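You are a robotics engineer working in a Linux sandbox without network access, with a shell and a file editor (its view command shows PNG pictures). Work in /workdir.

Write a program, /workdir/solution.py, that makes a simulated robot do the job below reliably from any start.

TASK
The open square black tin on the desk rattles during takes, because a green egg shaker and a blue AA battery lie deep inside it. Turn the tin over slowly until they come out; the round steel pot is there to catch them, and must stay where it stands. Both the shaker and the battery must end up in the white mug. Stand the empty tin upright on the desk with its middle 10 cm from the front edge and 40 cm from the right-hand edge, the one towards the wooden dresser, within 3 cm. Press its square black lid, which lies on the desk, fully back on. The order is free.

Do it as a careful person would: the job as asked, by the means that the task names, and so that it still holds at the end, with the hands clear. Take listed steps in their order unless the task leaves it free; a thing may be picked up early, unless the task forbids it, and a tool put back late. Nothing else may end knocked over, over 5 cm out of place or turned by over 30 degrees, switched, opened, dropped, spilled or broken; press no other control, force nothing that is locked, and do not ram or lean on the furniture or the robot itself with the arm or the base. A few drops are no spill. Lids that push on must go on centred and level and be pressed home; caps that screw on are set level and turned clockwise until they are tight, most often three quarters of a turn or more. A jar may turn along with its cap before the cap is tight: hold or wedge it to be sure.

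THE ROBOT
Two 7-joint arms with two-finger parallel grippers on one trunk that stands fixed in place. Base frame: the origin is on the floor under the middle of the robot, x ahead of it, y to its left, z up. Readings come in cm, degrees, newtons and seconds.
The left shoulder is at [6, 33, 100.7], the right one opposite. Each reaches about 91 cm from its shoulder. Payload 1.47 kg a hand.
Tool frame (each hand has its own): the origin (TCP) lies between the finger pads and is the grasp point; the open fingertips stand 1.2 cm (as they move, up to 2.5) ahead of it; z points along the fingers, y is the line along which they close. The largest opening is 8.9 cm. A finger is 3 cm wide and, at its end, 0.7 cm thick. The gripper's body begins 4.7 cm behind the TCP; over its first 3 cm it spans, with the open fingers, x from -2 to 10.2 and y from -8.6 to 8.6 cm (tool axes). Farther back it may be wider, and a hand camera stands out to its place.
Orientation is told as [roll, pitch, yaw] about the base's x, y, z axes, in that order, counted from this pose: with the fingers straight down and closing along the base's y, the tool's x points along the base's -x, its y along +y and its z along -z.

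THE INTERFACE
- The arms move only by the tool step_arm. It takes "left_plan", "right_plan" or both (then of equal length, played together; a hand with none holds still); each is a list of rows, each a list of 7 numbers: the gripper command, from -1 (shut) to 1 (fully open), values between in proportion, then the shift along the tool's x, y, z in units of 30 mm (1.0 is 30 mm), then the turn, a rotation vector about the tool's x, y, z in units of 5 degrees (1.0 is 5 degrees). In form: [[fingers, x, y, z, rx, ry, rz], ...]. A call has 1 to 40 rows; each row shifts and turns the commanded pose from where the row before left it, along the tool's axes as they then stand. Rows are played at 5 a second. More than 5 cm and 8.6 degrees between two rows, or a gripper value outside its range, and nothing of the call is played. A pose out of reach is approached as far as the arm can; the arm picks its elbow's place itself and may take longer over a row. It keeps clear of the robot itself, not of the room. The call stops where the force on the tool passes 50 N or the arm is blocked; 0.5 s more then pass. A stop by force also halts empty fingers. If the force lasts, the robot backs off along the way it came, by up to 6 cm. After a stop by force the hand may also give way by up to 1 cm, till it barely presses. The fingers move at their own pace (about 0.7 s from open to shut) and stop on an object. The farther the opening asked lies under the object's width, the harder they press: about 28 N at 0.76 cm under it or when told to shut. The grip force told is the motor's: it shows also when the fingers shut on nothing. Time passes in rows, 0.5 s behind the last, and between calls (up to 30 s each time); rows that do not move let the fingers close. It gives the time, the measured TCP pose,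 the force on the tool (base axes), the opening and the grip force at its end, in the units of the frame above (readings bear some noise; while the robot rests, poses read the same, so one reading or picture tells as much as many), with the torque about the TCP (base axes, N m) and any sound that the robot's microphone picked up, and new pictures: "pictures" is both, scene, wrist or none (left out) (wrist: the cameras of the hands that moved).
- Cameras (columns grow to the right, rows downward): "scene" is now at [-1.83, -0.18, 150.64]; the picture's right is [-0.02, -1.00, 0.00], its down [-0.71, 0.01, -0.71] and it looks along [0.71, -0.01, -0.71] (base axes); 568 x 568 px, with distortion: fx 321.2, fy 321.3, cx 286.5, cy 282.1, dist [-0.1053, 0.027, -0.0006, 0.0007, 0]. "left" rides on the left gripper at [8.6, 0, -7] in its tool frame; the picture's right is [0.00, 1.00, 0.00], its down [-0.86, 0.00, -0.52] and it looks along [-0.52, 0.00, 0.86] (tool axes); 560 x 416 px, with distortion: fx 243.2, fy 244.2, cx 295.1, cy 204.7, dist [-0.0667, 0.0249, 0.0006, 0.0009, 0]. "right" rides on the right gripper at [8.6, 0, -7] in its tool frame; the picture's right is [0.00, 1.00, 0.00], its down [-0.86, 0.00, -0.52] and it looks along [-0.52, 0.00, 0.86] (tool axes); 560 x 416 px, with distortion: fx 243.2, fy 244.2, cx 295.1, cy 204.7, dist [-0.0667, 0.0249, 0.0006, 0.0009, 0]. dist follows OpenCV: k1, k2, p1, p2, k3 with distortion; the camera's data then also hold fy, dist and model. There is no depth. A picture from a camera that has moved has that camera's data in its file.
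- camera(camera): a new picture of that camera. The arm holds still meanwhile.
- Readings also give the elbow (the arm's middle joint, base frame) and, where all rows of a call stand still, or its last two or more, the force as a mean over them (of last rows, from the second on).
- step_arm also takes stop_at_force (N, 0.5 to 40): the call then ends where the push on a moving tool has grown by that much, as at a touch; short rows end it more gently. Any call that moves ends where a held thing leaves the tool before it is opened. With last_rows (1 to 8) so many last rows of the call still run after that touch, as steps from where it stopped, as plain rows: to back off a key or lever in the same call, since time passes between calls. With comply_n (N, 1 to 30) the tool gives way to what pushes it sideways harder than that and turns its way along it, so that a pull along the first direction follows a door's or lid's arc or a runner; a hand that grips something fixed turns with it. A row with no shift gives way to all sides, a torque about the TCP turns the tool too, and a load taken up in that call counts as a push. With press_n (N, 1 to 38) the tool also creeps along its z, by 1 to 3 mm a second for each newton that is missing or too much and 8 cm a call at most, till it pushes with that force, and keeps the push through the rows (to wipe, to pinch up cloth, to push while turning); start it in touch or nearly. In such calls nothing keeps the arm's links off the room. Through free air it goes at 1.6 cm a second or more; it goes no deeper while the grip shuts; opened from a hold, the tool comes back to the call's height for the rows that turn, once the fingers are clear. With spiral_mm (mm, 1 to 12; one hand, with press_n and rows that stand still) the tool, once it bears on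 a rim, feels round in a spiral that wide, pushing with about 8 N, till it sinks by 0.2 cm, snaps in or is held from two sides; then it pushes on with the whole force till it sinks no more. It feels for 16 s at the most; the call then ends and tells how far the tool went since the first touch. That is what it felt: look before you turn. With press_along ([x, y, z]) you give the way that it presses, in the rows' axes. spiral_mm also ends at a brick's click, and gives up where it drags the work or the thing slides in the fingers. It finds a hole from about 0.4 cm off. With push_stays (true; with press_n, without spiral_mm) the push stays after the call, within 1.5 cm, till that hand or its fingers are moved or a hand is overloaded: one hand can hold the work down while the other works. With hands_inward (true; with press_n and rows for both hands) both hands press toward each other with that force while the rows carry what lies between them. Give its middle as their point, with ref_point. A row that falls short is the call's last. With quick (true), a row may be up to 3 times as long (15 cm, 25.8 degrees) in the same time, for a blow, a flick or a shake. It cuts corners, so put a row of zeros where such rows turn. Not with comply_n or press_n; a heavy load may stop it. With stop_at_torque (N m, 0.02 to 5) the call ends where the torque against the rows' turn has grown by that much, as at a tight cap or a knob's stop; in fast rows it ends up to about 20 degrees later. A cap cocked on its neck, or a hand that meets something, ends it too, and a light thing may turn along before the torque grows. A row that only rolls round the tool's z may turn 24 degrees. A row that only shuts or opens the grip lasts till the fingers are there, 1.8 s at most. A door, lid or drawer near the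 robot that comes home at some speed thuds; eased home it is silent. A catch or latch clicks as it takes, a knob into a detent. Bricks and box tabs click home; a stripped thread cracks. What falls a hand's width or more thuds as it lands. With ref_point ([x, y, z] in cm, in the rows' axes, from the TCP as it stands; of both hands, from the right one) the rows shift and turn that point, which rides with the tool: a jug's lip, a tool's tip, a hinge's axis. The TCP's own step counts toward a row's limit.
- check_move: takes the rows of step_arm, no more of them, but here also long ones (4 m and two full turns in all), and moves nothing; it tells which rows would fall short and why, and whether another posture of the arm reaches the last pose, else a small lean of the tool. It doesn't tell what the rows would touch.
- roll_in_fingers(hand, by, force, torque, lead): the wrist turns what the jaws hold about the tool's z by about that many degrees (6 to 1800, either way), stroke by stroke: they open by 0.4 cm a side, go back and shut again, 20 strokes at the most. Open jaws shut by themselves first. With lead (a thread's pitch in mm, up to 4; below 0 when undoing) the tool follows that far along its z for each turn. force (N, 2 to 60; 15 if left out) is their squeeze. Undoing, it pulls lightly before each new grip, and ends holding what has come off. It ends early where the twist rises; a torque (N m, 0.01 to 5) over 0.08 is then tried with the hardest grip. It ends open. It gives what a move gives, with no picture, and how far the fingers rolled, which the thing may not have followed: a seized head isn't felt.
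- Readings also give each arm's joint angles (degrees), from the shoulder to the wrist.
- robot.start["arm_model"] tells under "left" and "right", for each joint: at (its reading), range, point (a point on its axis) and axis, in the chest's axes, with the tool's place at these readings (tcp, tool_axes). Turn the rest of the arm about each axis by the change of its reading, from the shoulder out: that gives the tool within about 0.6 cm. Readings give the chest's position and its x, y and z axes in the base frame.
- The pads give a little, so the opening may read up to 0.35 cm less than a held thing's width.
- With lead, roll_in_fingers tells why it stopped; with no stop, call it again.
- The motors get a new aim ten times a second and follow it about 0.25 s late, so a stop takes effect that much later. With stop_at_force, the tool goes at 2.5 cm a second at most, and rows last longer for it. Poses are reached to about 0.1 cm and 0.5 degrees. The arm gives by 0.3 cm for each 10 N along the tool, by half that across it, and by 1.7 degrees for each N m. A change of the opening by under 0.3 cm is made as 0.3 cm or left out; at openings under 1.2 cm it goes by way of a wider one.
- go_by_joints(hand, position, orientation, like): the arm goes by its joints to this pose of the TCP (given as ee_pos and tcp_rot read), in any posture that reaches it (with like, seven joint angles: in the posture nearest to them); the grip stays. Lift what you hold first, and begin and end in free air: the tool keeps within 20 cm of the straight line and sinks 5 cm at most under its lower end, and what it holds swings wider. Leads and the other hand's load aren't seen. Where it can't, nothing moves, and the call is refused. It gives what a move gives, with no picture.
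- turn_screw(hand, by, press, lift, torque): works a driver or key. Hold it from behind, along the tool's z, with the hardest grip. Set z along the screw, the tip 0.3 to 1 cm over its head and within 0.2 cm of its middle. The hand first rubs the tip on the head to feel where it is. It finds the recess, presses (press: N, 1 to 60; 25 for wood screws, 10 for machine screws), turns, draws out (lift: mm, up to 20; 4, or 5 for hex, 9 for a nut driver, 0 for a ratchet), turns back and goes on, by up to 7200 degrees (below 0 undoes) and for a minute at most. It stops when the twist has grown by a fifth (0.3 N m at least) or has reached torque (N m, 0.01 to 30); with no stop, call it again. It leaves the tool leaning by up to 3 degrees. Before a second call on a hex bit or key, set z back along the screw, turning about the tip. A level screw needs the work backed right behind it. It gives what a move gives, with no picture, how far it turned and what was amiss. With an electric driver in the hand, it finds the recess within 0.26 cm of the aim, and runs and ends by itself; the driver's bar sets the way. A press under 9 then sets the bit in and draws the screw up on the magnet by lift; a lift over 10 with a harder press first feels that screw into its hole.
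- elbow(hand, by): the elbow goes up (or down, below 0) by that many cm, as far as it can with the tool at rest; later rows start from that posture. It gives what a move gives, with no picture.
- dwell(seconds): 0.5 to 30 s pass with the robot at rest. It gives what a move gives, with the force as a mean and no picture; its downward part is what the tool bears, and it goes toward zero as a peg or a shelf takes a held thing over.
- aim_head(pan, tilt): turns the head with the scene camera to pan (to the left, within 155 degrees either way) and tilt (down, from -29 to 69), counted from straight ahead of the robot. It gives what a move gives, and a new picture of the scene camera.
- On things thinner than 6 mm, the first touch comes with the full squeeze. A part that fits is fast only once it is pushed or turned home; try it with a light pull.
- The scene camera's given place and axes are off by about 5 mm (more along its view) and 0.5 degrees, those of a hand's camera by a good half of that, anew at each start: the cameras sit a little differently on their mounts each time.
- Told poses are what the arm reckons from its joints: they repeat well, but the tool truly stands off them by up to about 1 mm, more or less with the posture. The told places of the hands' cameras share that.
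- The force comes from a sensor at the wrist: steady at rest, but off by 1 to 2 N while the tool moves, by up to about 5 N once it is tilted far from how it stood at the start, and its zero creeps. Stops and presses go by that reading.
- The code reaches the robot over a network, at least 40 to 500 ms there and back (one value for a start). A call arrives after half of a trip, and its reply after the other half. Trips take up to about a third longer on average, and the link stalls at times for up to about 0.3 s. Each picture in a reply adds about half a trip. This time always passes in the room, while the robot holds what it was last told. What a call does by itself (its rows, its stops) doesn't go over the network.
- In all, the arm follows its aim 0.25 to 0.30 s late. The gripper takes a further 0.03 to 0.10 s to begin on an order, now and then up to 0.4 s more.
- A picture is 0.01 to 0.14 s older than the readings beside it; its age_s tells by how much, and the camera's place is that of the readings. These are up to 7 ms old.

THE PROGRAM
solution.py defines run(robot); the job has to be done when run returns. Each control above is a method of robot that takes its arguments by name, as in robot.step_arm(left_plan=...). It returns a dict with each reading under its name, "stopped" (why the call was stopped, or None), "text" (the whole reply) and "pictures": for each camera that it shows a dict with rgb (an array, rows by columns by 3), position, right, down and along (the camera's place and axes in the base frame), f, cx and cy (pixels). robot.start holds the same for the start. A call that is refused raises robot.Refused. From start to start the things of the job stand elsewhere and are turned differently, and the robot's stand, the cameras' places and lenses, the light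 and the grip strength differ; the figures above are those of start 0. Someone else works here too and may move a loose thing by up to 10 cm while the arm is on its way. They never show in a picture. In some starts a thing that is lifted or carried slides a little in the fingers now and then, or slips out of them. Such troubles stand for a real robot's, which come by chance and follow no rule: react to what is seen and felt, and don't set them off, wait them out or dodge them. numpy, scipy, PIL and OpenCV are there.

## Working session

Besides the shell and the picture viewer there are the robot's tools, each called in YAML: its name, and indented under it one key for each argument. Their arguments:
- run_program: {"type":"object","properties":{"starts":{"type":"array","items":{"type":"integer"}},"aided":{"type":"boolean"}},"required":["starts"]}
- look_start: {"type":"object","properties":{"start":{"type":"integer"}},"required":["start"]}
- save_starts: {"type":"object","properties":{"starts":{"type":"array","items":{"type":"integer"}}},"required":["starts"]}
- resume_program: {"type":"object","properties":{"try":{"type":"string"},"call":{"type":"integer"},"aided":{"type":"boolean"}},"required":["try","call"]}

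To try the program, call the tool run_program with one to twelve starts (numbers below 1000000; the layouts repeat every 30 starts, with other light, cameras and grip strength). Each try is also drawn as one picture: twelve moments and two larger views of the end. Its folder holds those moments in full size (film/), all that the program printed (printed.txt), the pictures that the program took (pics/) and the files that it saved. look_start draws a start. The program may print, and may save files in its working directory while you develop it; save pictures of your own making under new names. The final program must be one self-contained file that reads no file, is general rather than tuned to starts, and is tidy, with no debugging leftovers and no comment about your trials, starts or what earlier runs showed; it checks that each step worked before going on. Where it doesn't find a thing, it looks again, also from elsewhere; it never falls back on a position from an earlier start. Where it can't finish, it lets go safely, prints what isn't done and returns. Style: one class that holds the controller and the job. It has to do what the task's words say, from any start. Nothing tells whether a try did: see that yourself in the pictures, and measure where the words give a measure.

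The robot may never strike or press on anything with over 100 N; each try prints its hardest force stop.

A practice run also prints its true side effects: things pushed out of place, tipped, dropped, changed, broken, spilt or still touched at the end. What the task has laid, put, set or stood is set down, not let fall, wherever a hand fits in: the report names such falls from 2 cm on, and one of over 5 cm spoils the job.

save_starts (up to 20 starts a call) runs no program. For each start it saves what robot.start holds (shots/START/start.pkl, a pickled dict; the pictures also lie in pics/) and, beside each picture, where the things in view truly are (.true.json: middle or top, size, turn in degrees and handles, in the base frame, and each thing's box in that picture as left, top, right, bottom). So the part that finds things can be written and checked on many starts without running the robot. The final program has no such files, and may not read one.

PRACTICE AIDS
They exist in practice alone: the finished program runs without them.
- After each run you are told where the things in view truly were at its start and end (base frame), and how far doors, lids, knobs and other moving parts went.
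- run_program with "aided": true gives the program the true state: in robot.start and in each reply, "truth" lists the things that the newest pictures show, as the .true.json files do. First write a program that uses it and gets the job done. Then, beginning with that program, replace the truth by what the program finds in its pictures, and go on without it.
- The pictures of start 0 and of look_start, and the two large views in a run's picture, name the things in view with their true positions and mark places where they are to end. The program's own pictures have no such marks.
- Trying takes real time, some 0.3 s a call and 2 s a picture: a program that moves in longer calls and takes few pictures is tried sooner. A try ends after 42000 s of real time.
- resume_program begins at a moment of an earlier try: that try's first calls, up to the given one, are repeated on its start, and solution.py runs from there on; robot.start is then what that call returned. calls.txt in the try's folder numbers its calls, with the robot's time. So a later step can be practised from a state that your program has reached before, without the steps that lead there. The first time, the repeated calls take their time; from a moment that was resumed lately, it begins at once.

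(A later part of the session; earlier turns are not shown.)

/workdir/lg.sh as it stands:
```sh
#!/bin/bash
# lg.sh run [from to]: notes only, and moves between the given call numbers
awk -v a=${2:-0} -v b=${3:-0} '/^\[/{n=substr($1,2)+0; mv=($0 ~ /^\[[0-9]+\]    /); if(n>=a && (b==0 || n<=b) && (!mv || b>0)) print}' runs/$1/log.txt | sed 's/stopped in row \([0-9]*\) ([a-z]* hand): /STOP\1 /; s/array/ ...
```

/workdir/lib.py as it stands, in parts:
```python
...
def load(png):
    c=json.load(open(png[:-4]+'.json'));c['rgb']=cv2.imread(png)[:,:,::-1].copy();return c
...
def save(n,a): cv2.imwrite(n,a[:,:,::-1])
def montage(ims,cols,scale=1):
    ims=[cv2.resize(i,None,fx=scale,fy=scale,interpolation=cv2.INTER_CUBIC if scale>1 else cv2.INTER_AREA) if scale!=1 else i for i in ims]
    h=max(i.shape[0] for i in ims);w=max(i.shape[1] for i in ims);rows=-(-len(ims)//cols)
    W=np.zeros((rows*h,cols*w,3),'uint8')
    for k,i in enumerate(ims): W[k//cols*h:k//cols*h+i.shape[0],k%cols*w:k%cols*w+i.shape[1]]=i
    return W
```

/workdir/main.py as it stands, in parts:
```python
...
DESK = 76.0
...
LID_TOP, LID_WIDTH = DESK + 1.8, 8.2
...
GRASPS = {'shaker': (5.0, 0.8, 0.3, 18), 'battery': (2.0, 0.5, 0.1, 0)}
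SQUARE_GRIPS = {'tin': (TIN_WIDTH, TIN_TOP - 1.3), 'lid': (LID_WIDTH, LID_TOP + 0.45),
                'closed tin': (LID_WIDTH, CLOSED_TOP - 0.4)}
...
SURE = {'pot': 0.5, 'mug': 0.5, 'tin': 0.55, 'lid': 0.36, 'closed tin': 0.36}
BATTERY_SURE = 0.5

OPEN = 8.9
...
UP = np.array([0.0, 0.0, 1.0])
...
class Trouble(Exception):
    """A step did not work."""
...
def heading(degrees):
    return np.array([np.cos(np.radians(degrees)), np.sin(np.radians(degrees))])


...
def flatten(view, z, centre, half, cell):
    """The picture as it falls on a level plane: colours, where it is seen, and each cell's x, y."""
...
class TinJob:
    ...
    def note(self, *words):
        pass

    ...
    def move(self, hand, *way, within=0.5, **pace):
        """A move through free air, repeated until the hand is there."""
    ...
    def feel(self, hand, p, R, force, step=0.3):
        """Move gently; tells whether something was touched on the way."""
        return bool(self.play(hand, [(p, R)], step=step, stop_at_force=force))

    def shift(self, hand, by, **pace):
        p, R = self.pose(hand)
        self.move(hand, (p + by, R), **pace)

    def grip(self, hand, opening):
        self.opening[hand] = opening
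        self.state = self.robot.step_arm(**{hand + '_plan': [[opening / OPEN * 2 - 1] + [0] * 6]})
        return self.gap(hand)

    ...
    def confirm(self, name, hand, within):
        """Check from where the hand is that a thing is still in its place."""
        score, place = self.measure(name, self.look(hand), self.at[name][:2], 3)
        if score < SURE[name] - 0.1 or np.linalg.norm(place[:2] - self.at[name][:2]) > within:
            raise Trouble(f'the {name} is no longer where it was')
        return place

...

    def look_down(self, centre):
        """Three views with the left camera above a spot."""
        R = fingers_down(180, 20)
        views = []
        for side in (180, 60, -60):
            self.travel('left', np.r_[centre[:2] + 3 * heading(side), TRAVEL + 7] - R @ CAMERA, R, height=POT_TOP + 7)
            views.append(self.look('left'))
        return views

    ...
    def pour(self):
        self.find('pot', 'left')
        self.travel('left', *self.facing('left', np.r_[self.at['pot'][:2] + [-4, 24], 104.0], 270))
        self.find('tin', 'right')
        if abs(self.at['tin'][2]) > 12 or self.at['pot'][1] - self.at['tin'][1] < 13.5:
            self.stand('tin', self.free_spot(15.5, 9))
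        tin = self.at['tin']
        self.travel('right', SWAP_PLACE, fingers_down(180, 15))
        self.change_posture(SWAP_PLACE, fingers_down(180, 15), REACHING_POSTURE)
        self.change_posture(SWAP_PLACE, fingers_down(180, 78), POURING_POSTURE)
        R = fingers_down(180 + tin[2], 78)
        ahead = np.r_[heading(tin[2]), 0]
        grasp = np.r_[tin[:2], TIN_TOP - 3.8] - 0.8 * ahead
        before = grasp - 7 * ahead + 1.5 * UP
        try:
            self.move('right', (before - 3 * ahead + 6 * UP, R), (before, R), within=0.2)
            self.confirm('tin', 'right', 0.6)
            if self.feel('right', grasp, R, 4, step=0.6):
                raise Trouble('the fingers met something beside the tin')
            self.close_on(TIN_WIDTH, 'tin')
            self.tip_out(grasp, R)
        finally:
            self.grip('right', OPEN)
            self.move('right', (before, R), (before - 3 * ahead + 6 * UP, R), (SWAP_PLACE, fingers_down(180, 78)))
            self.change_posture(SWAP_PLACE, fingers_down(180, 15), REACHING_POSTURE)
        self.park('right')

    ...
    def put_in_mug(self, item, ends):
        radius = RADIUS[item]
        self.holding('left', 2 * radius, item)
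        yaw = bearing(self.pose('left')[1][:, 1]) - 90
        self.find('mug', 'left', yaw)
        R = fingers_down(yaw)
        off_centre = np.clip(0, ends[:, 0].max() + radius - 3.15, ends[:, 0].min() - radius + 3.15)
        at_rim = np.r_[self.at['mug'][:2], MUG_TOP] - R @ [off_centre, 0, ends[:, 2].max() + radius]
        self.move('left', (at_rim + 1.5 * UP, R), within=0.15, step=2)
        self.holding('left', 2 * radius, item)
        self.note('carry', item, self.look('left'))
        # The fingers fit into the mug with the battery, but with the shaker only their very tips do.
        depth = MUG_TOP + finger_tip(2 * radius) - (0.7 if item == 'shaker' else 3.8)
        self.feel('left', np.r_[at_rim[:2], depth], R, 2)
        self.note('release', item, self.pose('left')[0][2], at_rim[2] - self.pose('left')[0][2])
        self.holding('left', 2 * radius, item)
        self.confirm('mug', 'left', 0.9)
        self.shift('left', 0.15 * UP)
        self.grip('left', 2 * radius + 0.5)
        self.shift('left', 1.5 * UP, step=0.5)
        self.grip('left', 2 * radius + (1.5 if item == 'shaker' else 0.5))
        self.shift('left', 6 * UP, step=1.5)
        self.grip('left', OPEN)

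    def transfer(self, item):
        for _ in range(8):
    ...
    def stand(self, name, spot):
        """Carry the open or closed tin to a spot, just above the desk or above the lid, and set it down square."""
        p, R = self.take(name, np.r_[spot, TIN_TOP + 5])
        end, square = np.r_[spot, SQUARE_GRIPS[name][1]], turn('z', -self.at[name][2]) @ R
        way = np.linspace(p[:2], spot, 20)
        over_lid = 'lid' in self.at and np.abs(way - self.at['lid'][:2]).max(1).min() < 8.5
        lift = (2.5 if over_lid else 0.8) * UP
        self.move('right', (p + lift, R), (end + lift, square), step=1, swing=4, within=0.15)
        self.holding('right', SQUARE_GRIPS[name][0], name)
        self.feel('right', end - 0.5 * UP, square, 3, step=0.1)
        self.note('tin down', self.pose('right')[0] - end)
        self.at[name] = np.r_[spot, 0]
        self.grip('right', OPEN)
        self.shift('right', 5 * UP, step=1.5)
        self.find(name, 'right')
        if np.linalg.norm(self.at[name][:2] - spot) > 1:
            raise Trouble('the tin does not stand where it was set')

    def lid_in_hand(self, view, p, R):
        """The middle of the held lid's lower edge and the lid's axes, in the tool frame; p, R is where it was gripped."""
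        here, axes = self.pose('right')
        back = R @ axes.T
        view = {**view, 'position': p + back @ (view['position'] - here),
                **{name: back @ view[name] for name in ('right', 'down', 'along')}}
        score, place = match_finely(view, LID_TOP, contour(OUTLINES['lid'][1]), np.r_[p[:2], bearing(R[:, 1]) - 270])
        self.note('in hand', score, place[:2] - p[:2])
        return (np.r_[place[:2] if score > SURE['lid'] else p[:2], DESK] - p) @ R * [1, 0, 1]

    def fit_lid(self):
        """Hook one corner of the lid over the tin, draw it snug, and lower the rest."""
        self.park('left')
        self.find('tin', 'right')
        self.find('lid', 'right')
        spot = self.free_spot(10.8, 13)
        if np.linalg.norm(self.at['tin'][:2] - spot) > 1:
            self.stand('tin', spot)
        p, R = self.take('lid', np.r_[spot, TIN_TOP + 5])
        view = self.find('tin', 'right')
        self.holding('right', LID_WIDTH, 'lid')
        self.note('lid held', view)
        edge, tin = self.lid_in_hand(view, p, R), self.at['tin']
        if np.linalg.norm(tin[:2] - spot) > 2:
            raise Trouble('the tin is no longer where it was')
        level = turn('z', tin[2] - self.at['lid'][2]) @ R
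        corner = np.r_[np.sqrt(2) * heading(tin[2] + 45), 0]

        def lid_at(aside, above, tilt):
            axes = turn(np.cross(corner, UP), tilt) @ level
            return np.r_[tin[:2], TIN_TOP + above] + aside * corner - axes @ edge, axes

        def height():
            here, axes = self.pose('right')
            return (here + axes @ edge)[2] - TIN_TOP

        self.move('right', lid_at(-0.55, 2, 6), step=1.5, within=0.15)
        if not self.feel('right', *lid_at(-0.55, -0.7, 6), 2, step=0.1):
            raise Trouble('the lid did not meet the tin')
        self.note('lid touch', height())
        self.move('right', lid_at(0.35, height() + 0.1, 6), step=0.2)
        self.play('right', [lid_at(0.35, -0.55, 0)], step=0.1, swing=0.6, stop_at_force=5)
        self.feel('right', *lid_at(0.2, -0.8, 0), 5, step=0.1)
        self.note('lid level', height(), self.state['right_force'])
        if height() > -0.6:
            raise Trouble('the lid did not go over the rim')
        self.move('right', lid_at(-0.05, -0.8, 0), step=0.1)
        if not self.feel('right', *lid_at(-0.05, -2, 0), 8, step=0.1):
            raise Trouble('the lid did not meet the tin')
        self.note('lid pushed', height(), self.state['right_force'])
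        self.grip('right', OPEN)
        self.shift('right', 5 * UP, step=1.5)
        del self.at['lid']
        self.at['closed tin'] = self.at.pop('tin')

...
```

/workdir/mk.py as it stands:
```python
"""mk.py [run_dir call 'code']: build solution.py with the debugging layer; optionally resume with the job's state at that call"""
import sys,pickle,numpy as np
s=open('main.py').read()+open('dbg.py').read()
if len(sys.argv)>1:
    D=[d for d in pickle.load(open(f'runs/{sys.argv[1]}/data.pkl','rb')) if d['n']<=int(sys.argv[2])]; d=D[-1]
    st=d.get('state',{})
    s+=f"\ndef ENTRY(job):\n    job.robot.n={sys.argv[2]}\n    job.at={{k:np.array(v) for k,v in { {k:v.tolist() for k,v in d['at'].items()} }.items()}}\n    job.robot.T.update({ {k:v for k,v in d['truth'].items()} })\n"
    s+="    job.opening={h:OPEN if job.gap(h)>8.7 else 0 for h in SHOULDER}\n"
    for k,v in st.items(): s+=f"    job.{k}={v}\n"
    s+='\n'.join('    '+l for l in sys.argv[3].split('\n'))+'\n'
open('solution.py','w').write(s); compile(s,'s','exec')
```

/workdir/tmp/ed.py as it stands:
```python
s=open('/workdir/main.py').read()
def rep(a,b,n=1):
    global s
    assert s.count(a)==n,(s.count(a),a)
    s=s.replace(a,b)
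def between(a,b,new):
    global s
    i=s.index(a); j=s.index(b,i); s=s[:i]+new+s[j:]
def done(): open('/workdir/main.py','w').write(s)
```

```bash
cd /workdir && python - <<'E'
exec(open('tmp/ed.py').read())
rep("BATTERY_SURE = 0.5\n","BATTERY_SURE = 0.36\n")
rep("self.confirm('tin', 'right', 0.6)","self.confirm('tin', 'right', 1.2)")
rep("self.confirm('mug', 'left', 0.9)","self.confirm('mug', 'left', 1.2)")
rep("if score < SURE[name] - 0.1 or np","if score < 0.68 * SURE[name] or np")
rep("(LID_WIDTH, LID_TOP + 0.45)","(LID_WIDTH, LID_TOP + 0.25)")
rep("(2.5 if over_lid else 0.8) * UP","(3 if over_lid else 1.5) * UP")
between("    def lid_in_hand(","    def fit_lid(","")
rep("edge, tin = self.lid_in_hand(view, p, R), self.at['tin']","edge, tin = (np.r_[self.at['lid'][:2], DESK] - p) @ R * [1, 0, 1], self.at['tin']")
rep("""        self.note('lid touch', height())
        self.move('right', lid_at(0.35, height() + 0.1, 6), step=0.2)
""","""        self.note('lid touch', height())
        # The touch tells how far the lid has slid down in the fingers.
        edge -= (height() + 0.05) * UP @ level
        self.move('right', lid_at(0.35, 0.05, 6), step=0.2)
""")
rep("""        if not self.feel('right', *lid_at(-0.05, -2, 0), 8, step=0.1):
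            raise Trouble('the lid did not meet the tin')
""","""        self.feel('right', *lid_at(-0.05, -2.2, 0), 8, step=0.1)
        if height() < -1.9:
            raise Trouble('the lid did not meet the tin')
""")
rep("""        self.shift('left', 6 * UP, step=1.5)
        self.grip('left', OPEN)
""","""        self.shift('left', 6 * UP, step=1.5)
        self.grip('left', OPEN)
        self.note('item', 'mug', self.look_down(self.at['mug'], 1), None)
""")
rep("def look_down(self, centre):","def look_down(self, centre, spread=3):")
rep("centre[:2] + 3 * heading(side)","centre[:2] + spread * heading(side)")
done()
E
python mk.py
```

```text
(no output)
```

run_program:
  starts: [17,18,20,21,22,23]
  aided: true

```text
start 17: the program ran to its end; ended at 546 s after 243 calls; force stops 0; side effects: none; picture: runs/020_start17/film.png
truly, at the start (base frame, cm): tea tin middle [67.0, -17.0, 81.6], turned -90.0 degrees; cleaning tank middle [62.0, 2.6, 79.8], turned 164.0 degrees; desk top top [64.5, 3.5, 76.0], turned -90.0 degrees; mug middle [60.4, 20.5, 80.7], turned 79.0 degrees; acoustic guitar d string tuning peg middle [42.9, -45.3, 112.4], turned to 0.0 degrees (shut -720.0, open 720.0); acoustic guitar a string tuning peg middle [41.9, -44.9, 108.4], turned to 0.0 degrees (shut -720.0, open 720.0); acoustic guitar low e tuning peg middle [41.0, -44.4, 104.5], turned to 0.0 degrees (shut -720.0, open 720.0); acoustic guitar b string tuning peg middle [37.5, -55.3, 108.4], turned to -0.0 degrees (shut -720.0, open 720.0); acoustic guitar high e tuning peg middle [36.6, -54.9, 104.4], turned to -0.0 degrees (shut -720.0, open 720.0)
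truly, at the end (base frame, cm): tea tin middle [66.7, -13.2, 81.6], turned -90.0 degrees; cleaning tank middle [62.1, 2.7, 79.8], turned 164.0 degrees; desk top top [64.5, 3.5, 76.0], turned -90.0 degrees; egg shaker middle [60.2, 19.1, 78.8], turned -9.0 degrees; mug middle [60.3, 20.3, 80.7], turned 80.0 degrees; aa cell middle [60.0, 17.6, 81.3], turned 131.0 degrees; acoustic guitar low e tuning peg middle [41.0, -44.4, 104.5], turned to 0.0 degrees (shut -720.0, open 720.0); acoustic guitar a string tuning peg middle [41.9, -44.9, 108.4], turned to 0.0 degrees (shut -720.0, open 720.0); acoustic guitar d string tuning peg middle [42.9, -45.3, 112.4], turned to 0.0 degrees (shut -720.0, open 720.0); lid middle [66.7, -13.2, 86.7], turned -90.0 degrees; acoustic guitar high e tuning peg middle [36.6, -54.9, 104.4], turned to -0.0 degrees (shut -720.0, open 720.0); acoustic guitar b string tuning peg middle [37.5, -55.3, 108.4], turned to -0.0 degrees (shut -720.0, open 720.0); fader controller play button middle [81.1, -14.0, 79.8], slid to -0.0 (shut 0.0, open 0.2); fader controller record button middle [82.2, -17.1, 79.9], slid to -0.0 (shut 0.0, open 0.2); fader controller rewind button middle [81.8, -10.6, 79.9], slid to -0.0 (shut 0.0, open 0.2)
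truly, parts that move: acoustic guitar d string tuning peg turns from -720 (shut) to 720 (open) degrees: 0 at the start, 0 to 0 on the way, 0 at the end; acoustic guitar a string tuning peg turns from -720 (shut) to 720 (open) degrees: 0 at the start, 0 to 0 on the way, 0 at the end; acoustic guitar low e tuning peg turns from -720 (shut) to 720 (open) degrees: 0 at the start, 0 to 0 on the way, 0 at the end; acoustic guitar b string tuning peg turns from -720 (shut) to 720 (open) degrees: -0 at the start, -0 to -0 on the way, -0 at the end; acoustic guitar high e tuning peg turns from -720 (shut) to 720 (open) degrees: -0 at the start, -0 to -0 on the way, -0 at the end; fader controller new button slides from 0 (shut) to 2 (open) mm: -0 at the start, -0 to -0 on the way, -0 at the end; fader controller loop button slides from 0 (shut) to 2 (open) mm: -0 at the start, -0 to -0 on the way, -0 at the end; vocal fader slides from 0 (shut) to 100 (open) mm: 70 at the start, 70 to 70 on the way, 70 at the end
[46] heard: thud
[129] STOP stopped in row 4 (left hand): the held thing left the tool; the commanded pose is now the measured one
Trouble: the left hand was stopped: stopped in row 4 (left hand): the held thing left the tool; the commanded pose is now the measured one.
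Done.

start 18: the program ran to its end; ended at 392 s after 191 calls; force stops 0; side effects: none; picture: runs/020_start18/film.png
truly, at the start (base frame, cm): tea tin middle [72.0, -12.0, 81.6], turned -90.0 degrees; cleaning tank middle [69.5, 7.7, 79.8], turned 151.0 degrees; mug middle [69.0, 25.2, 80.7], turned -90.0 degrees; acoustic guitar a string tuning peg middle [46.9, -39.9, 108.4], turned to 0.0 degrees (shut -720.0, open 720.0); acoustic guitar low e tuning peg middle [46.0, -39.4, 104.5], turned to 0.0 degrees (shut -720.0, open 720.0); acoustic guitar d string tuning peg middle [47.9, -40.3, 112.4], turned to 0.0 degrees (shut -720.0, open 720.0); acoustic guitar b string tuning peg middle [42.5, -50.4, 108.4], turned to -0.0 degrees (shut -720.0, open 720.0); acoustic guitar high e tuning peg middle [41.6, -49.9, 104.4], turned to -0.0 degrees (shut -720.0, open 720.0); acoustic guitar g string tuning peg middle [43.5, -50.8, 112.3], turned to -0.0 degrees (shut -720.0, open 720.0)
truly, at the end (base frame, cm): tea tin middle [71.2, -8.3, 81.6], turned -90.0 degrees; cleaning tank middle [69.5, 7.7, 79.8], turned 151.0 degrees; egg shaker middle [68.2, 27.6, 78.6], turned 62.0 degrees; mug middle [69.0, 25.2, 80.7], turned -91.0 degrees; aa cell middle [70.7, 26.8, 79.6], turned 81.0 degrees; acoustic guitar low e tuning peg middle [46.0, -39.4, 104.5], turned to 0.0 degrees (shut -720.0, open 720.0); acoustic guitar a string tuning peg middle [46.9, -39.9, 108.4], turned to 0.0 degrees (shut -720.0, open 720.0); acoustic guitar d string tuning peg middle [47.9, -40.3, 112.4], turned to 0.0 degrees (shut -720.0, open 720.0); lid middle [71.2, -8.3, 86.7], turned -89.0 degrees; acoustic guitar high e tuning peg middle [41.6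, -49.9, 104.4], turned to -0.0 degrees (shut -720.0, open 720.0); acoustic guitar b string tuning peg middle [42.5, -50.4, 108.4], turned to -0.0 degrees (shut -720.0, open 720.0); acoustic guitar g string tuning peg middle [43.5, -50.8, 112.3], turned to -0.0 degrees (shut -720.0, open 720.0)
truly, parts that move: acoustic guitar a string tuning peg turns from -720 (shut) to 720 (open) degrees: 0 at the start, 0 to 0 on the way, 0 at the end; acoustic guitar low e tuning peg turns from -720 (shut) to 720 (open) degrees: 0 at the start, 0 to 0 on the way, 0 at the end; acoustic guitar d string tuning peg turns from -720 (shut) to 720 (open) degrees: 0 at the start, 0 to 0 on the way, 0 at the end; acoustic guitar b string tuning peg turns from -720 (shut) to 720 (open) degrees: -0 at the start, -0 to -0 on the way, -0 at the end; acoustic guitar high e tuning peg turns from -720 (shut) to 720 (open) degrees: -0 at the start, -0 to -0 on the way, -0 at the end; acoustic guitar g string tuning peg turns from -720 (shut) to 720 (open) degrees: -0 at the start, -0 to -0 on the way, -0 at the end; fader controller play button slides from 0 (shut) to 2 (open) mm: -0 at the start, -0 to -0 on the way, -0 at the end; fader controller record button slides from 0 (shut) to 2 (open) mm: -0 at the start, -0 to -0 on the way, -0 at the end
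[46] heard: thud, thud
Done.

start 20: the program ran to its end; ended at 401 s after 205 calls; force stops 0; side effects: none; picture: runs/020_start20/film.png
truly, at the start (base frame, cm): tea tin middle [67.0, -12.0, 81.6], turned -90.0 degrees; cleaning tank middle [66.9, 11.4, 79.8], turned -179.0 degrees; desk top top [64.5, 8.5, 76.0], turned -90.0 degrees; mug middle [64.0, 25.2, 80.7], turned -90.0 degrees; acoustic guitar d string tuning peg middle [42.9, -40.3, 112.4], turned to 0.0 degrees (shut -720.0, open 720.0); acoustic guitar a string tuning peg middle [41.9, -39.9, 108.4], turned to 0.0 degrees (shut -720.0, open 720.0); acoustic guitar low e tuning peg middle [41.0, -39.4, 104.5], turned to 0.0 degrees (shut -720.0, open 720.0); acoustic guitar g string tuning peg middle [38.5, -50.8, 112.3], turned to -0.0 degrees (shut -720.0, open 720.0); acoustic guitar b string tuning peg middle [37.5, -50.3, 108.4], turned to -0.0 degrees (shut -720.0, open 720.0); acoustic guitar high e tuning peg middle [36.6, -49.9, 104.4], turned to -0.0 degrees (shut -720.0, open 720.0)
truly, at the end (base frame, cm): tea tin middle [66.1, -7.8, 81.6], turned -91.0 degrees; cleaning tank middle [66.9, 11.5, 79.8], turned -179.0 degrees; desk top top [64.5, 8.5, 76.0], turned -90.0 degrees; egg shaker middle [63.5, 28.0, 78.8], turned 122.0 degrees; mug middle [64.0, 25.2, 80.7], turned -90.0 degrees; aa cell middle [64.5, 25.8, 77.4], turned 22.0 degrees; acoustic guitar low e tuning peg middle [41.0, -39.4, 104.5], turned to 0.0 degrees (shut -720.0, open 720.0); acoustic guitar a string tuning peg middle [41.9, -39.9, 108.4], turned to 0.0 degrees (shut -720.0, open 720.0); acoustic guitar d string tuning peg middle [42.9, -40.3, 112.4], turned to 0.0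 degrees (shut -720.0, open 720.0); lid middle [66.1, -7.8, 86.7], turned -90.0 degrees; acoustic guitar high e tuning peg middle [36.6, -49.9, 104.4], turned to -0.0 degrees (shut -720.0, open 720.0); acoustic guitar b string tuning peg middle [37.5, -50.3, 108.4], turned to -0.0 degrees (shut -720.0, open 720.0); acoustic guitar g string tuning peg middle [38.5, -50.8, 112.3], turned to -0.0 degrees (shut -720.0, open 720.0)
truly, parts that move: acoustic guitar d string tuning peg turns from -720 (shut) to 720 (open) degrees: 0 at the start, 0 to 0 on the way, 0 at the end; acoustic guitar a string tuning peg turns from -720 (shut) to 720 (open) degrees: 0 at the start, 0 to 0 on the way, 0 at the end; acoustic guitar low e tuning peg turns from -720 (shut) to 720 (open) degrees: 0 at the start, 0 to 0 on the way, 0 at the end; acoustic guitar g string tuning peg turns from -720 (shut) to 720 (open) degrees: -0 at the start, -0 to -0 on the way, -0 at the end; acoustic guitar b string tuning peg turns from -720 (shut) to 720 (open) degrees: -0 at the start, -0 to -0 on the way, -0 at the end; acoustic guitar high e tuning peg turns from -720 (shut) to 720 (open) degrees: -0 at the start, -0 to -0 on the way, -0 at the end; fader controller new button slides from 0 (shut) to 2 (open) mm: -0 at the start, -0 to -0 on the way, -0 at the end; fader controller loop button slides from 0 (shut) to 2 (open) mm: -0 at the start, -0 to -0 on the way, -0 at the end
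Done.

start 21: the program ran to its end; ended at 372 s after 193 calls; force stops 0; side effects: none; picture: runs/020_start21/film.png
truly, at the start (base frame, cm): tea tin middle [67.0, -12.0, 81.6], turned -90.0 degrees; cleaning tank middle [64.0, 11.3, 79.8], turned -95.0 degrees; mug middle [61.5, 30.2, 80.7], turned -98.0 degrees; acoustic guitar d string tuning peg middle [42.9, -40.3, 112.4], turned to 0.0 degrees (shut -720.0, open 720.0); acoustic guitar a string tuning peg middle [41.9, -39.9, 108.4], turned to 0.0 degrees (shut -720.0, open 720.0); acoustic guitar low e tuning peg middle [41.0, -39.4, 104.5], turned to 0.0 degrees (shut -720.0, open 720.0); acoustic guitar g string tuning peg middle [38.5, -50.8, 112.3], turned to -0.0 degrees (shut -720.0, open 720.0); acoustic guitar b string tuning peg middle [37.5, -50.3, 108.4], turned to -0.0 degrees (shut -720.0, open 720.0); acoustic guitar high e tuning peg middle [36.6, -49.9, 104.4], turned to -0.0 degrees (shut -720.0, open 720.0)
truly, at the end (base frame, cm): tea tin middle [66.4, -7.9, 81.6], turned -91.0 degrees; cleaning tank middle [64.0, 11.4, 79.8], turned -95.0 degrees; desk top top [64.5, 8.5, 76.0], turned -90.0 degrees; egg shaker middle [61.4, 32.8, 78.6], turned 156.0 degrees; mug middle [61.4, 30.4, 80.7], turned -99.0 degrees; aa cell middle [61.0, 33.6, 83.3], turned -52.0 degrees; acoustic guitar low e tuning peg middle [41.0, -39.4, 104.5], turned to 0.0 degrees (shut -720.0, open 720.0); acoustic guitar a string tuning peg middle [41.9, -39.9, 108.4], turned to 0.0 degrees (shut -720.0, open 720.0); acoustic guitar d string tuning peg middle [42.9, -40.3, 112.4], turned to 0.0 degrees (shut -720.0, open 720.0); lid middle [66.4, -7.9, 86.7], turned -90.0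 degrees; acoustic guitar high e tuning peg middle [36.6, -49.9, 104.4], turned to -0.0 degrees (shut -720.0, open 720.0); acoustic guitar b string tuning peg middle [37.5, -50.3, 108.4], turned to -0.0 degrees (shut -720.0, open 720.0); acoustic guitar g string tuning peg middle [38.5, -50.8, 112.3], turned to -0.0 degrees (shut -720.0, open 720.0)
truly, parts that move: acoustic guitar d string tuning peg turns from -720 (shut) to 720 (open) degrees: 0 at the start, 0 to 0 on the way, 0 at the end; acoustic guitar a string tuning peg turns from -720 (shut) to 720 (open) degrees: 0 at the start, 0 to 0 on the way, 0 at the end; acoustic guitar low e tuning peg turns from -720 (shut) to 720 (open) degrees: 0 at the start, 0 to 0 on the way, 0 at the end; acoustic guitar g string tuning peg turns from -720 (shut) to 720 (open) degrees: -0 at the start, -0 to -0 on the way, -0 at the end; acoustic guitar b string tuning peg turns from -720 (shut) to 720 (open) degrees: -0 at the start, -0 to -0 on the way, -0 at the end; acoustic guitar high e tuning peg turns from -720 (shut) to 720 (open) degrees: -0 at the start, -0 to -0 on the way, -0 at the end; fader controller new button slides from 0 (shut) to 2 (open) mm: -0 at the start, -0 to -0 on the way, -0 at the end; fader controller loop button slides from 0 (shut) to 2 (open) mm: -0 at the start, -0 to -0 on the way, -0 at the end
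Done.

start 22: the program ran to its end; ended at 483 s after 260 calls; force stops 0; side effects: none; picture: runs/020_start22/film.png
truly, at the start (base frame, cm): tea tin middle [62.0, -12.0, 81.6], turned -90.0 degrees; cleaning tank middle [56.5, 7.8, 79.8], turned 92.0 degrees; desk top top [59.5, 8.5, 76.0], turned -90.0 degrees; mug middle [56.0, 35.7, 80.7], turned -17.0 degrees; acoustic guitar d string tuning peg middle [37.9, -40.3, 112.4], turned to 0.0 degrees (shut -720.0, open 720.0); acoustic guitar a string tuning peg middle [36.9, -39.9, 108.4], turned to 0.0 degrees (shut -720.0, open 720.0); acoustic guitar low e tuning peg middle [36.0, -39.4, 104.5], turned to 0.0 degrees (shut -720.0, open 720.0); acoustic guitar g string tuning peg middle [33.5, -50.8, 112.3], turned to -0.0 degrees (shut -720.0, open 720.0); acoustic guitar b string tuning peg middle [32.5, -50.3, 108.4], turned to -0.0 degrees (shut -720.0, open 720.0); acoustic guitar high e tuning peg middle [31.6, -49.9, 104.4], turned to -0.0 degrees (shut -720.0, open 720.0)
truly, at the end (base frame, cm): tea tin middle [60.3, -7.9, 81.6], turned -88.0 degrees; cleaning tank middle [56.5, 7.9, 79.8], turned 92.0 degrees; desk top top [59.5, 8.5, 76.0], turned -90.0 degrees; egg shaker middle [54.9, 36.0, 78.8], turned -94.0 degrees; mug middle [56.1, 35.8, 80.7], turned -15.0 degrees; aa cell middle [53.6, 36.4, 81.1], turned -21.0 degrees; lid middle [60.3, -7.9, 86.7], turned -88.0 degrees; acoustic guitar low e tuning peg middle [36.0, -39.4, 104.5], turned to 0.0 degrees (shut -720.0, open 720.0); acoustic guitar a string tuning peg middle [36.9, -39.9, 108.4], turned to 0.0 degrees (shut -720.0, open 720.0); acoustic guitar d string tuning peg middle [37.9, -40.3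, 112.4], turned to 0.0 degrees (shut -720.0, open 720.0); acoustic guitar high e tuning peg middle [31.6, -49.9, 104.4], turned to -0.0 degrees (shut -720.0, open 720.0); acoustic guitar b string tuning peg middle [32.5, -50.3, 108.4], turned to -0.0 degrees (shut -720.0, open 720.0); acoustic guitar g string tuning peg middle [33.5, -50.8, 112.3], turned to -0.0 degrees (shut -720.0, open 720.0); fader controller play button middle [76.1, -8.9, 79.8], slid to -0.0 (shut 0.0, open 0.2); fader controller record button middle [77.2, -12.1, 79.9], slid to -0.0 (shut 0.0, open 0.2); fader controller rewind button middle [76.8, -5.6, 79.9], slid to -0.0 (shut 0.0, open 0.2)
truly, parts that move: acoustic guitar d string tuning peg turns from -720 (shut) to 720 (open) degrees: 0 at the start, 0 to 0 on the way, 0 at the end; acoustic guitar a string tuning peg turns from -720 (shut) to 720 (open) degrees: 0 at the start, 0 to 0 on the way, 0 at the end; acoustic guitar low e tuning peg turns from -720 (shut) to 720 (open) degrees: 0 at the start, 0 to 0 on the way, 0 at the end; acoustic guitar g string tuning peg turns from -720 (shut) to 720 (open) degrees: -0 at the start, -0 to -0 on the way, -0 at the end; acoustic guitar b string tuning peg turns from -720 (shut) to 720 (open) degrees: -0 at the start, -0 to -0 on the way, -0 at the end; acoustic guitar high e tuning peg turns from -720 (shut) to 720 (open) degrees: -0 at the start, -0 to -0 on the way, -0 at the end; fader controller new button slides from 0 (shut) to 2 (open) mm: -0 at the start, -0 to -0 on the way, -0 at the end; fader controller loop button slides from 0 (shut) to 2 (open) mm: -0 at the start, -0 to -0 on the way, -0 at the end
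[46] heard: thud
[83] STOP stopped in row 3 (left hand): the held thing left the tool; the commanded pose is now the measured one
Trouble: the left hand was stopped: stopped in row 3 (left hand): the held thing left the tool; the commanded pose is now the measured one.
[84] STOP stopped in row 3 (left hand): the held thing left the tool; the commanded pose is now the measured one
[133] STOP stopped in row 4 (left hand): the held thing left the tool; the commanded pose is now the measured one
Trouble: the left hand was stopped: stopped in row 4 (left hand): the held thing left the tool; the commanded pose is now the measured one.
[184] MOVED tea tin [62.0, -11.8, 81.6] -90.0 -> [55.8, -11.0, 81.6] -90.0 0 seen 183
Trouble: the tin is no longer where it was.
Trouble: the tin does not stand where it was set.
Done.

start 23: the program ran to its end; ended at 405 s after 195 calls; force stops 0; side effects: none; picture: runs/020_start23/film.png
truly, at the start (base frame, cm): tea tin middle [72.0, -7.0, 81.6], turned -90.0 degrees; cleaning tank middle [67.6, 13.6, 79.8], turned -80.0 degrees; desk top top [69.5, 13.5, 76.0], turned -90.0 degrees; mug middle [67.3, 29.7, 80.7], turned 101.0 degrees; acoustic guitar d string tuning peg middle [47.9, -35.3, 112.4], turned to 0.0 degrees (shut -720.0, open 720.0); acoustic guitar a string tuning peg middle [46.9, -34.9, 108.4], turned to 0.0 degrees (shut -720.0, open 720.0); acoustic guitar low e tuning peg middle [46.0, -34.4, 104.5], turned to 0.0 degrees (shut -720.0, open 720.0); acoustic guitar g string tuning peg middle [43.5, -45.8, 112.3], turned to -0.0 degrees (shut -720.0, open 720.0); acoustic guitar b string tuning peg middle [42.5, -45.4, 108.4], turned to -0.0 degrees (shut -720.0, open 720.0); acoustic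 guitar high e tuning peg middle [41.6, -44.9, 104.4], turned to -0.0 degrees (shut -720.0, open 720.0)
truly, at the end (base frame, cm): tea tin middle [71.2, -2.9, 81.6], turned -90.0 degrees; cleaning tank middle [67.6, 13.7, 79.8], turned -80.0 degrees; desk top top [69.5, 13.5, 76.0], turned -90.0 degrees; egg shaker middle [66.3, 27.9, 79.2], turned -124.0 degrees; mug middle [67.3, 29.8, 80.7], turned 101.0 degrees; aa cell middle [68.8, 28.4, 77.4], turned 107.0 degrees; acoustic guitar low e tuning peg middle [46.0, -34.4, 104.5], turned to 0.0 degrees (shut -720.0, open 720.0); acoustic guitar a string tuning peg middle [46.9, -34.9, 108.4], turned to 0.0 degrees (shut -720.0, open 720.0); acoustic guitar d string tuning peg middle [47.9, -35.3, 112.4], turned to 0.0 degrees (shut -720.0, open 720.0); lid middle [71.2, -2.9, 86.7], turned -90.0 degrees; acoustic guitar high e tuning peg middle [41.6, -44.9, 104.4], turned to -0.0 degrees (shut -720.0, open 720.0); acoustic guitar b string tuning peg middle [42.5, -45.4, 108.4], turned to -0.0 degrees (shut -720.0, open 720.0); acoustic guitar g string tuning peg middle [43.5, -45.8, 112.3], turned to -0.0 degrees (shut -720.0, open 720.0)
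truly, parts that move: acoustic guitar d string tuning peg turns from -720 (shut) to 720 (open) degrees: 0 at the start, 0 to 0 on the way, 0 at the end; acoustic guitar a string tuning peg turns from -720 (shut) to 720 (open) degrees: 0 at the start, 0 to 0 on the way, 0 at the end; acoustic guitar low e tuning peg turns from -720 (shut) to 720 (open) degrees: 0 at the start, 0 to 0 on the way, 0 at the end; acoustic guitar g string tuning peg turns from -720 (shut) to 720 (open) degrees: -0 at the start, -0 to -0 on the way, -0 at the end; acoustic guitar b string tuning peg turns from -720 (shut) to 720 (open) degrees: -0 at the start, -0 to -0 on the way, -0 at the end; acoustic guitar high e tuning peg turns from -720 (shut) to 720 (open) degrees: -0 at the start, -0 to -0 on the way, -0 at the end; fader controller new button slides from 0 (shut) to 2 (open) mm: -0 at the start, -0 to -0 on the way, -0 at the end; fader controller play button slides from 0 (shut) to 2 (open) mm: -0 at the start, -0 to -0 on the way, -0 at the end
Done.
```

```bash
cd /workdir && W=150 ./lg.sh 020_start17 120 134 | sed 's/ q \[.*\] el \[[^]]*\]//'; W=150 ./lg.sh 020_start17 135 | grep -E "item|plan|carry|lifted" | head; echo; W=150 ./lg.sh 020_start22 74 90 | sed 's/ q \[.*\] el \[[^]]*\]//'; W=150 ./lg.sh 020_start22 91 | grep -E "item|plan|carry|lifted|roll"; W=150 ./lg.sh 020_start22 128 136 | sed 's/ q \[.*\] el \[[^]]*\]//'; W=150 ./lg.sh 020_start22 181 215 | sed 's/ q \[.*\] el \[[^]]*\]//'
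```

```text
[121] step l [57.82 0.24 91.28] [ 0. 20. -180.] g 8.89 F [-0.2 0. 0.1] 
[122] see pot 0.85 err [0.01 0.24 0. ]
[122] see pot 0.88 err [0.09 0.17 0. ]
[122] see pot 0.87 err [0.04 0.18 0. ]
[122] see pot 0.85 err [0.01 0.24 0. ]
[122] battery score 0.69 0.0
[122] item battery (([ 0.11, 0.07, -0.04]), 141) true [ 2.4 1.9 140. ] 77.1 180 pot err [0.05 0.19]
[122] plan battery [ 2.47 1.78 77.06] (([-20., 0., 141.]), 0.1, 0)
[123] step l [57.82 0.24 91.3 ] [ 0. 20. -180.] g 2.01 F [-0.2 -0.1 0.2] 
[124] step l [63.98 4.08 86.87] [-20. 0. 141.] g 2.01 F [ 0.3 -0.2 0.5] 
[125] step l [63.96 4.06 81.76] [-20. 0. 140.] g 2.01 F [ 0.7 -1. 0.6] 
[126] step l [63.96 4.07 79.33] [-20. -0. 141.] g 2.01 F [ 0.1 -0.1 0.2] 
[126] short battery [0.04 0.01 0.02]
[127] step l [64. 4.07 79.38] [-20. -0. 141.] g 1.37 F [ 0.7 -0.1 0.8] 
[128] step l [64.01 4.12 81.35] [-20. 0. 140.] g 1.37 F [ 0.2 -0.5 0. ] 
[128] lifted battery 1.37
[129] step l [64.05 3.98 86.88] [-20. 0. 141.] g 0.0 F [ 0.5 -0.2 0.5] STOP4 the held thing left the tool; 
[129] STOP STOP4 the held thing left the tool; the commanded pose is now the measured one
[129] TROUBLE the left hand was stopped: STOP4 the held thing left the tool; the commanded pose is now the measured one
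[130] step l [64. 3.96 93.74] [-20. 0. 141.] g 0.0 F [ 0. -0.1 0.3] 
[131] step l [64. 3.95 93.84] [-20. 0. 141.] g 8.89 F [ 0.2 -0.2 0.6] 
[132] step l [ 45.96 40.02 103.96] [ 0. 0. 180.] g 8.89 F [ 0.5 -0.3 -0.1] 
[133] step r [ 45.98 -24.89 104.04] [ -0. 0. 180.] g 8.89 F [0. 0.1 0.3] 
[134] step r [ 45.98 -24.89 104.04] [ -0. 0. 180.] g 8.89 F [0.2 0.4 0.1] 
[141] item battery (([ 0.08, 0.15, -0.04]), 142) true [ 3.1 2.7 140. ] 77.1 75 pot err [0.05 0.18]
[141] plan battery [ 3.13 2.67 77.06] None
[155] item battery (([ 0.08, 0.06, -0.04]), 140) true [ 2.4 1.9 139. ] 77.1 180 pot err [0. 0.27]
[155] plan battery [ 2.48 1.69 77.06] (([-18., 0., 140.]), 0.15, 0.5)
[161] lifted battery 1.37
[166] carry battery (([0.36, 0.02, 2.45]), 156, 0)
[180] item mug None true [-2.12 15.73 80. ] 80.7 0 pot err [0. 0.27]

[74] step l [52.33 10.73 91.22] [ -0. 20. -180.] g 8.87 F [-0.4 0.1 -0.4] 
[76] step l [52.31 5.38 91.33] [ 0. 20. -180.] g 8.87 F [-0.1 -0.1 -0.1] 
[77] see pot 0.88 err [0.06 0.17 0. ]
[77] see pot 0.88 err [0.09 0.09 0. ]
[77] see pot 0.86 err [-0.02 0.03 0. ]
[77] see pot 0.88 err [0.06 0.17 0. ]
[77] item shaker (([ 0.49, -0.15, 0.2 ]), -15) true [ -3. -0.6 -93. ] 78.3 115 pot err [0.04 0.1 ]
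[77] plan shaker [-2.55 -0.85 78.5 ] (([ 4., -6., -178.]), 0.3, -1)
[78] step l [52.31 5.41 91.34] [ 0. 20. -180.] g 5.0 F [-0.2 -0.1 0. ] 
[79] step l [55.19 7.31 87.97] [ 4. -6. -178.] g 5.0 F [ 0. -0.1 0.1] 
[80] step l [55.21 7.39 82.92] [ 4. -6. -178.] g 5.0 F [-0.3 0.1 -0.2] 
[81] step l [55.21 7.37 80.48] [ 4. -6. -178.] g 5.0 F [-0.3 -0.1 0. ] 
[81] short shaker [-0.02 0.02 0.01]
[82] step l [55.23 7.35 80.51] [ 4. -6. -178.] g 4.32 F [-0.2 -0.1 -0.2] 
[83] step l [55.42 7.31 83. ] [ 4. -5. -177.] g 0.0 F [ 0. -0.4 0.7] STOP3 the held thing left the tool; the 
[83] STOP STOP3 the held thing left the tool; the commanded pose is now the measured one
[83] TROUBLE the left hand was stopped: STOP3 the held thing left the tool; the commanded pose is now the measured one
[84] step l [55.47 7.19 86.12] [ 4. -5. -177.] g 0.0 F [-0.2 -0.1 -0.1] STOP3 the held thing left the tool; t
[84] STOP STOP3 the held thing left the tool; the commanded pose is now the measured one
[85] step l [55.47 7.2 86.12] [ 4. -5. -177.] g 8.87 F [ 0. -0.1 -0.2] 
[86] step l [ 45.93 40.07 103.95] [ 0. -0. -180.] g 8.87 F [-0.2 0.3 0. ] 
[87] step r [ 45.99 -19.91 103.91] [ -0. 0. 180.] g 8.87 F [-0.2 0.1 0.6] 
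[88] step r [ 45.99 -19.91 103.91] [ -0. 0. 180.] g 8.87 F [-0.1 -0.2 0.8] 
[89] step r [ 45.99 -19.93 104.04] [ -0. 0. 180.] g 8.87 F [-0.4 -0.4 0.6] 
[90] step l [47.91 7.95 91.25] [ -0. 20. -180.] g 8.87 F [-0.1 -0.2 0.1] 
[95] item shaker (([ 0.39, -0.1 , 0. ]), 166) true [ -1.5 -1. -103. ] 78.5 83 pot err [0.03 0.1 ]
[95] plan shaker [-1.14 -1.2 78.5 ] (([ 6., 0., -176.]), 0.45, -0.5)
[101] lifted shaker 4.36
[106] carry shaker (([-0.83, -0.14, 2.03]), 82, 0)
[120] item mug None true [ -2.23 28.39 -15. ] 80.7 0 pot err [0.03 0.1 ]
[126] item battery (([-0.06, 0.21, -0.04]), 161) true [ -1.5 2.5 -19. ] 77.1 75 pot err [0.03 0.09]
[126] plan battery [-1.6 2.62 77.06] (([-12., -6., 162.]), 0.2, -1)
[132] lifted battery 1.4
[151] item battery (([-0.05, 0.1 , -0.04]), 158) true [ -0.5 2.9 -21. ] 77.1 45 pot err [0.04 0.1 ]
[151] plan battery [-0.59 2.9 77.06] (([-16., 0., 158.]), 0.15, -1)
[157] lifted battery 1.4
[162] carry battery (([-0.86, 0.01, 2.42]), 30, 0)
[176] item mug None true [ -2.23 28.39 -15. ] 80.7 0 pot err [0.04 0.1 ]
[128] step l [56. 9.77 86.85] [-12. -6. 163.] g 1.96 F [ 0.1 -0.2 -0.2] 
[129] step l [55.82 9.78 81.71] [-12. -6. 162.] g 1.96 F [ 0.1 0.2 -0.3] 
[130] step l [55.99 9.76 79.32] [-12. -6. 163.] g 1.96 F [0. 0.1 0.3] 
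[130] short battery [-0.03 0.02 0.03]
[131] step l [56. 9.76 79.34] [-12. -6. 163.] g 1.4 F [0. 0.2 0.3] 
[132] step l [56.01 9.86 81.33] [-12. -6. 162.] g 1.4 F [-0.1 0.1 -0.7] 
[132] lifted battery 1.4
[133] step l [55.97 9.76 86.49] [-12. -6. 163.] g 0.0 F [ 0. 0. -0.4] STOP4 the held thing left the tool; th
[133] STOP STOP4 the held thing left the tool; the commanded pose is now the measured one
[133] TROUBLE the left hand was stopped: STOP4 the held thing left the tool; the commanded pose is now the measured one
[134] step l [55.96 9.78 93.81] [-12. -6. 163.] g 0.0 F [-0.1 0.1 -0.2] 
[135] step l [55.96 9.73 93.81] [-12. -6. 163.] g 8.87 F [-0.2 0.3 -0.3] 
[136] step l [ 46.01 40.1 103.96] [ 0. 0. 180.] g 8.87 F [ 0.2 0.1 -0.3] 
[181] see lid 0.56 err [ 0.11 0.07 -0.04]
[182] step r [ 58.05 -11.76 95.29] [ 0. 0. 180.] g 8.87 F [-0.3 -0.3 0.7] 
[183] see tin 0.72 err [0.06 0.04 0.81]
[184] MOVED tea tin [62.0, -11.8, 81.6] -90.0 -> [55.8, -11.0, 81.6] -90.0 0 seen 183
[184] step r [ 61.08 -11.73 92.09] [ -0. 12. -179.] g 8.87 F [-0.4 -0.2 0.5] 
[185] see tin 0.76 err [-0.03 0.1 0. ]
[185] TROUBLE the tin is no longer where it was
[186] step l [ 46. 40.1 104.05] [ -0. 0. 180.] g 8.87 F [-0.1 0.1 -0.3] 
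[187] step l [ 46. 40.1 104.05] [ -0. 0. 180.] g 8.87 F [ 0. 0. -0.3] 
[188] step l [ 46.01 39.93 103.97] [ -0. 0. 180.] g 8.87 F [-0.1 0.3 -0.2] 
[189] step r [ 61.1 -11.77 93.82] [ -0. 12. -179.] g 8.87 F [-0.3 0. 0.6] 
[190] step r [ 61.1 -11.75 93.82] [ -0. 12. -179.] g 8.87 F [-0.4 -0.1 0.4] 
[191] step r [ 45.99 -19.79 103.92] [ 0. 0. -180.] g 8.87 F [-0.5 0.4 0.6] 
[192] step l [ 46.02 39.99 104.04] [ 0. -0. 180.] g 8.87 F [ 0. 0.4 -0.2] 
[193] step r [ 58.04 -11.84 95.32] [ 0. -0. 180.] g 8.87 F [-0.3 0.2 0.9] 
[194] see tin 0.73 err [-0.07 0.17 0.24]
[195] step r [ 51.48 -10.71 95.33] [ 0. 0. -180.] g 8.87 F [-0.4 0.1 0.3] 
[196] see tin 0.72 err [-0.05 0.08 -0. ]
[197] step r [ 63.08 -24. 94.76] [ 0. -0. 180.] g 8.87 F [-0.6 -0.4 0.9] 
[198] see lid 0.61 err [ 0.1 0.07 -0.86]
[199] step r [ 51.37 -10.78 95.37] [ -0. 0. -180.] g 8.87 F [-0.4 0.2 0.5] 
[200] see tin 0.73 err [-0.08 0.05 -0.08]
[201] step r [ 54.47 -10.92 91.95] [ 0. 12. -180.] g 8.87 F [-0.4 -0.2 0.6] 
[202] see tin 0.7 err [-0.05 0.08 -0. ]
[203] step r [ 55.47 -10.8 89.54] [ -0. 12. 180.] g 8.87 F [ 0.2 -0.5 0.4] 
[204] step r [ 55.49 -10.74 85.96] [ 0. 12. -180.] g 8.87 F [-0.6 -0.1 0.5] 
[205] step r [ 55.47 -10.79 85.98] [ 0. 12. -180.] g 7.36 F [-1. -0.3 0.5] 
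[206] step r [ 55.41 -10.78 86.72] [ 0. 12. -180.] g 7.36 F [-0.1 -0.1 -2.1] 
[207] step r [61.29 -7.98 87.58] [ -0. 12. 180.] g 7.4 F [-1.7 -1.2 1.8] 
[208] step r [61.29 -7.98 87.57] [ -0. 12. 180.] g 7.4 F [0. 0. 0.7] STOP4 the force on the tool changed b
[208] tin down [0.04 0.02 1.57]
[209] step r [61.29 -7.98 87.57] [ -0. 12. 180.] g 8.87 F [-0.7 -0.6 0.5] 
[210] step r [61.33 -7.98 92.61] [ -0. 12. 180.] g 8.87 F [-0.1 0.1 0.4] 
[211] step r [57.19 -7.88 95.27] [ 0. 0. 180.] g 8.87 F [-0.8 0.1 0.4] 
[212] see tin 0.74 err [-0.05 0.12 -0.17]
[212] TROUBLE the tin does not stand where it was set
[213] step l [ 46.03 40.01 104.01] [ 0. -0. 180.] g 8.87 F [-0.2 0.1 -0.1] 
[214] step l [ 46.03 40.01 104.01] [ 0. -0. 180.] g 8.87 F [-0.2 -0.1 0. ] 
[215] step l [ 46.02 40. 104. ] [ -0. 0. 180.] g 8.87 F [-0.4 0.1 -0.2] 
```

```bash
cd /workdir && python - <<'E'
import sys; sys.path.insert(0,'/workdir')
from lib import *
import main as M
ims=[]
for r in [17,18,20,21,22,23]:
  for d in [d for d in pickle.load(open(f'runs/020_start{r}/data.pkl','rb')) if d['tag']=='item mug']:
    for v in d['views']:
      im,seen,g=M.flatten(v,85.5,d['at']['mug'][:2],4.5,0.04)
      ims.append(np.clip(im,0,255).astype(np.uint8)[::-1,::-1].copy())
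save('tmp/a.png',montage(ims,6,1))
E
```

```text
(no output)
```

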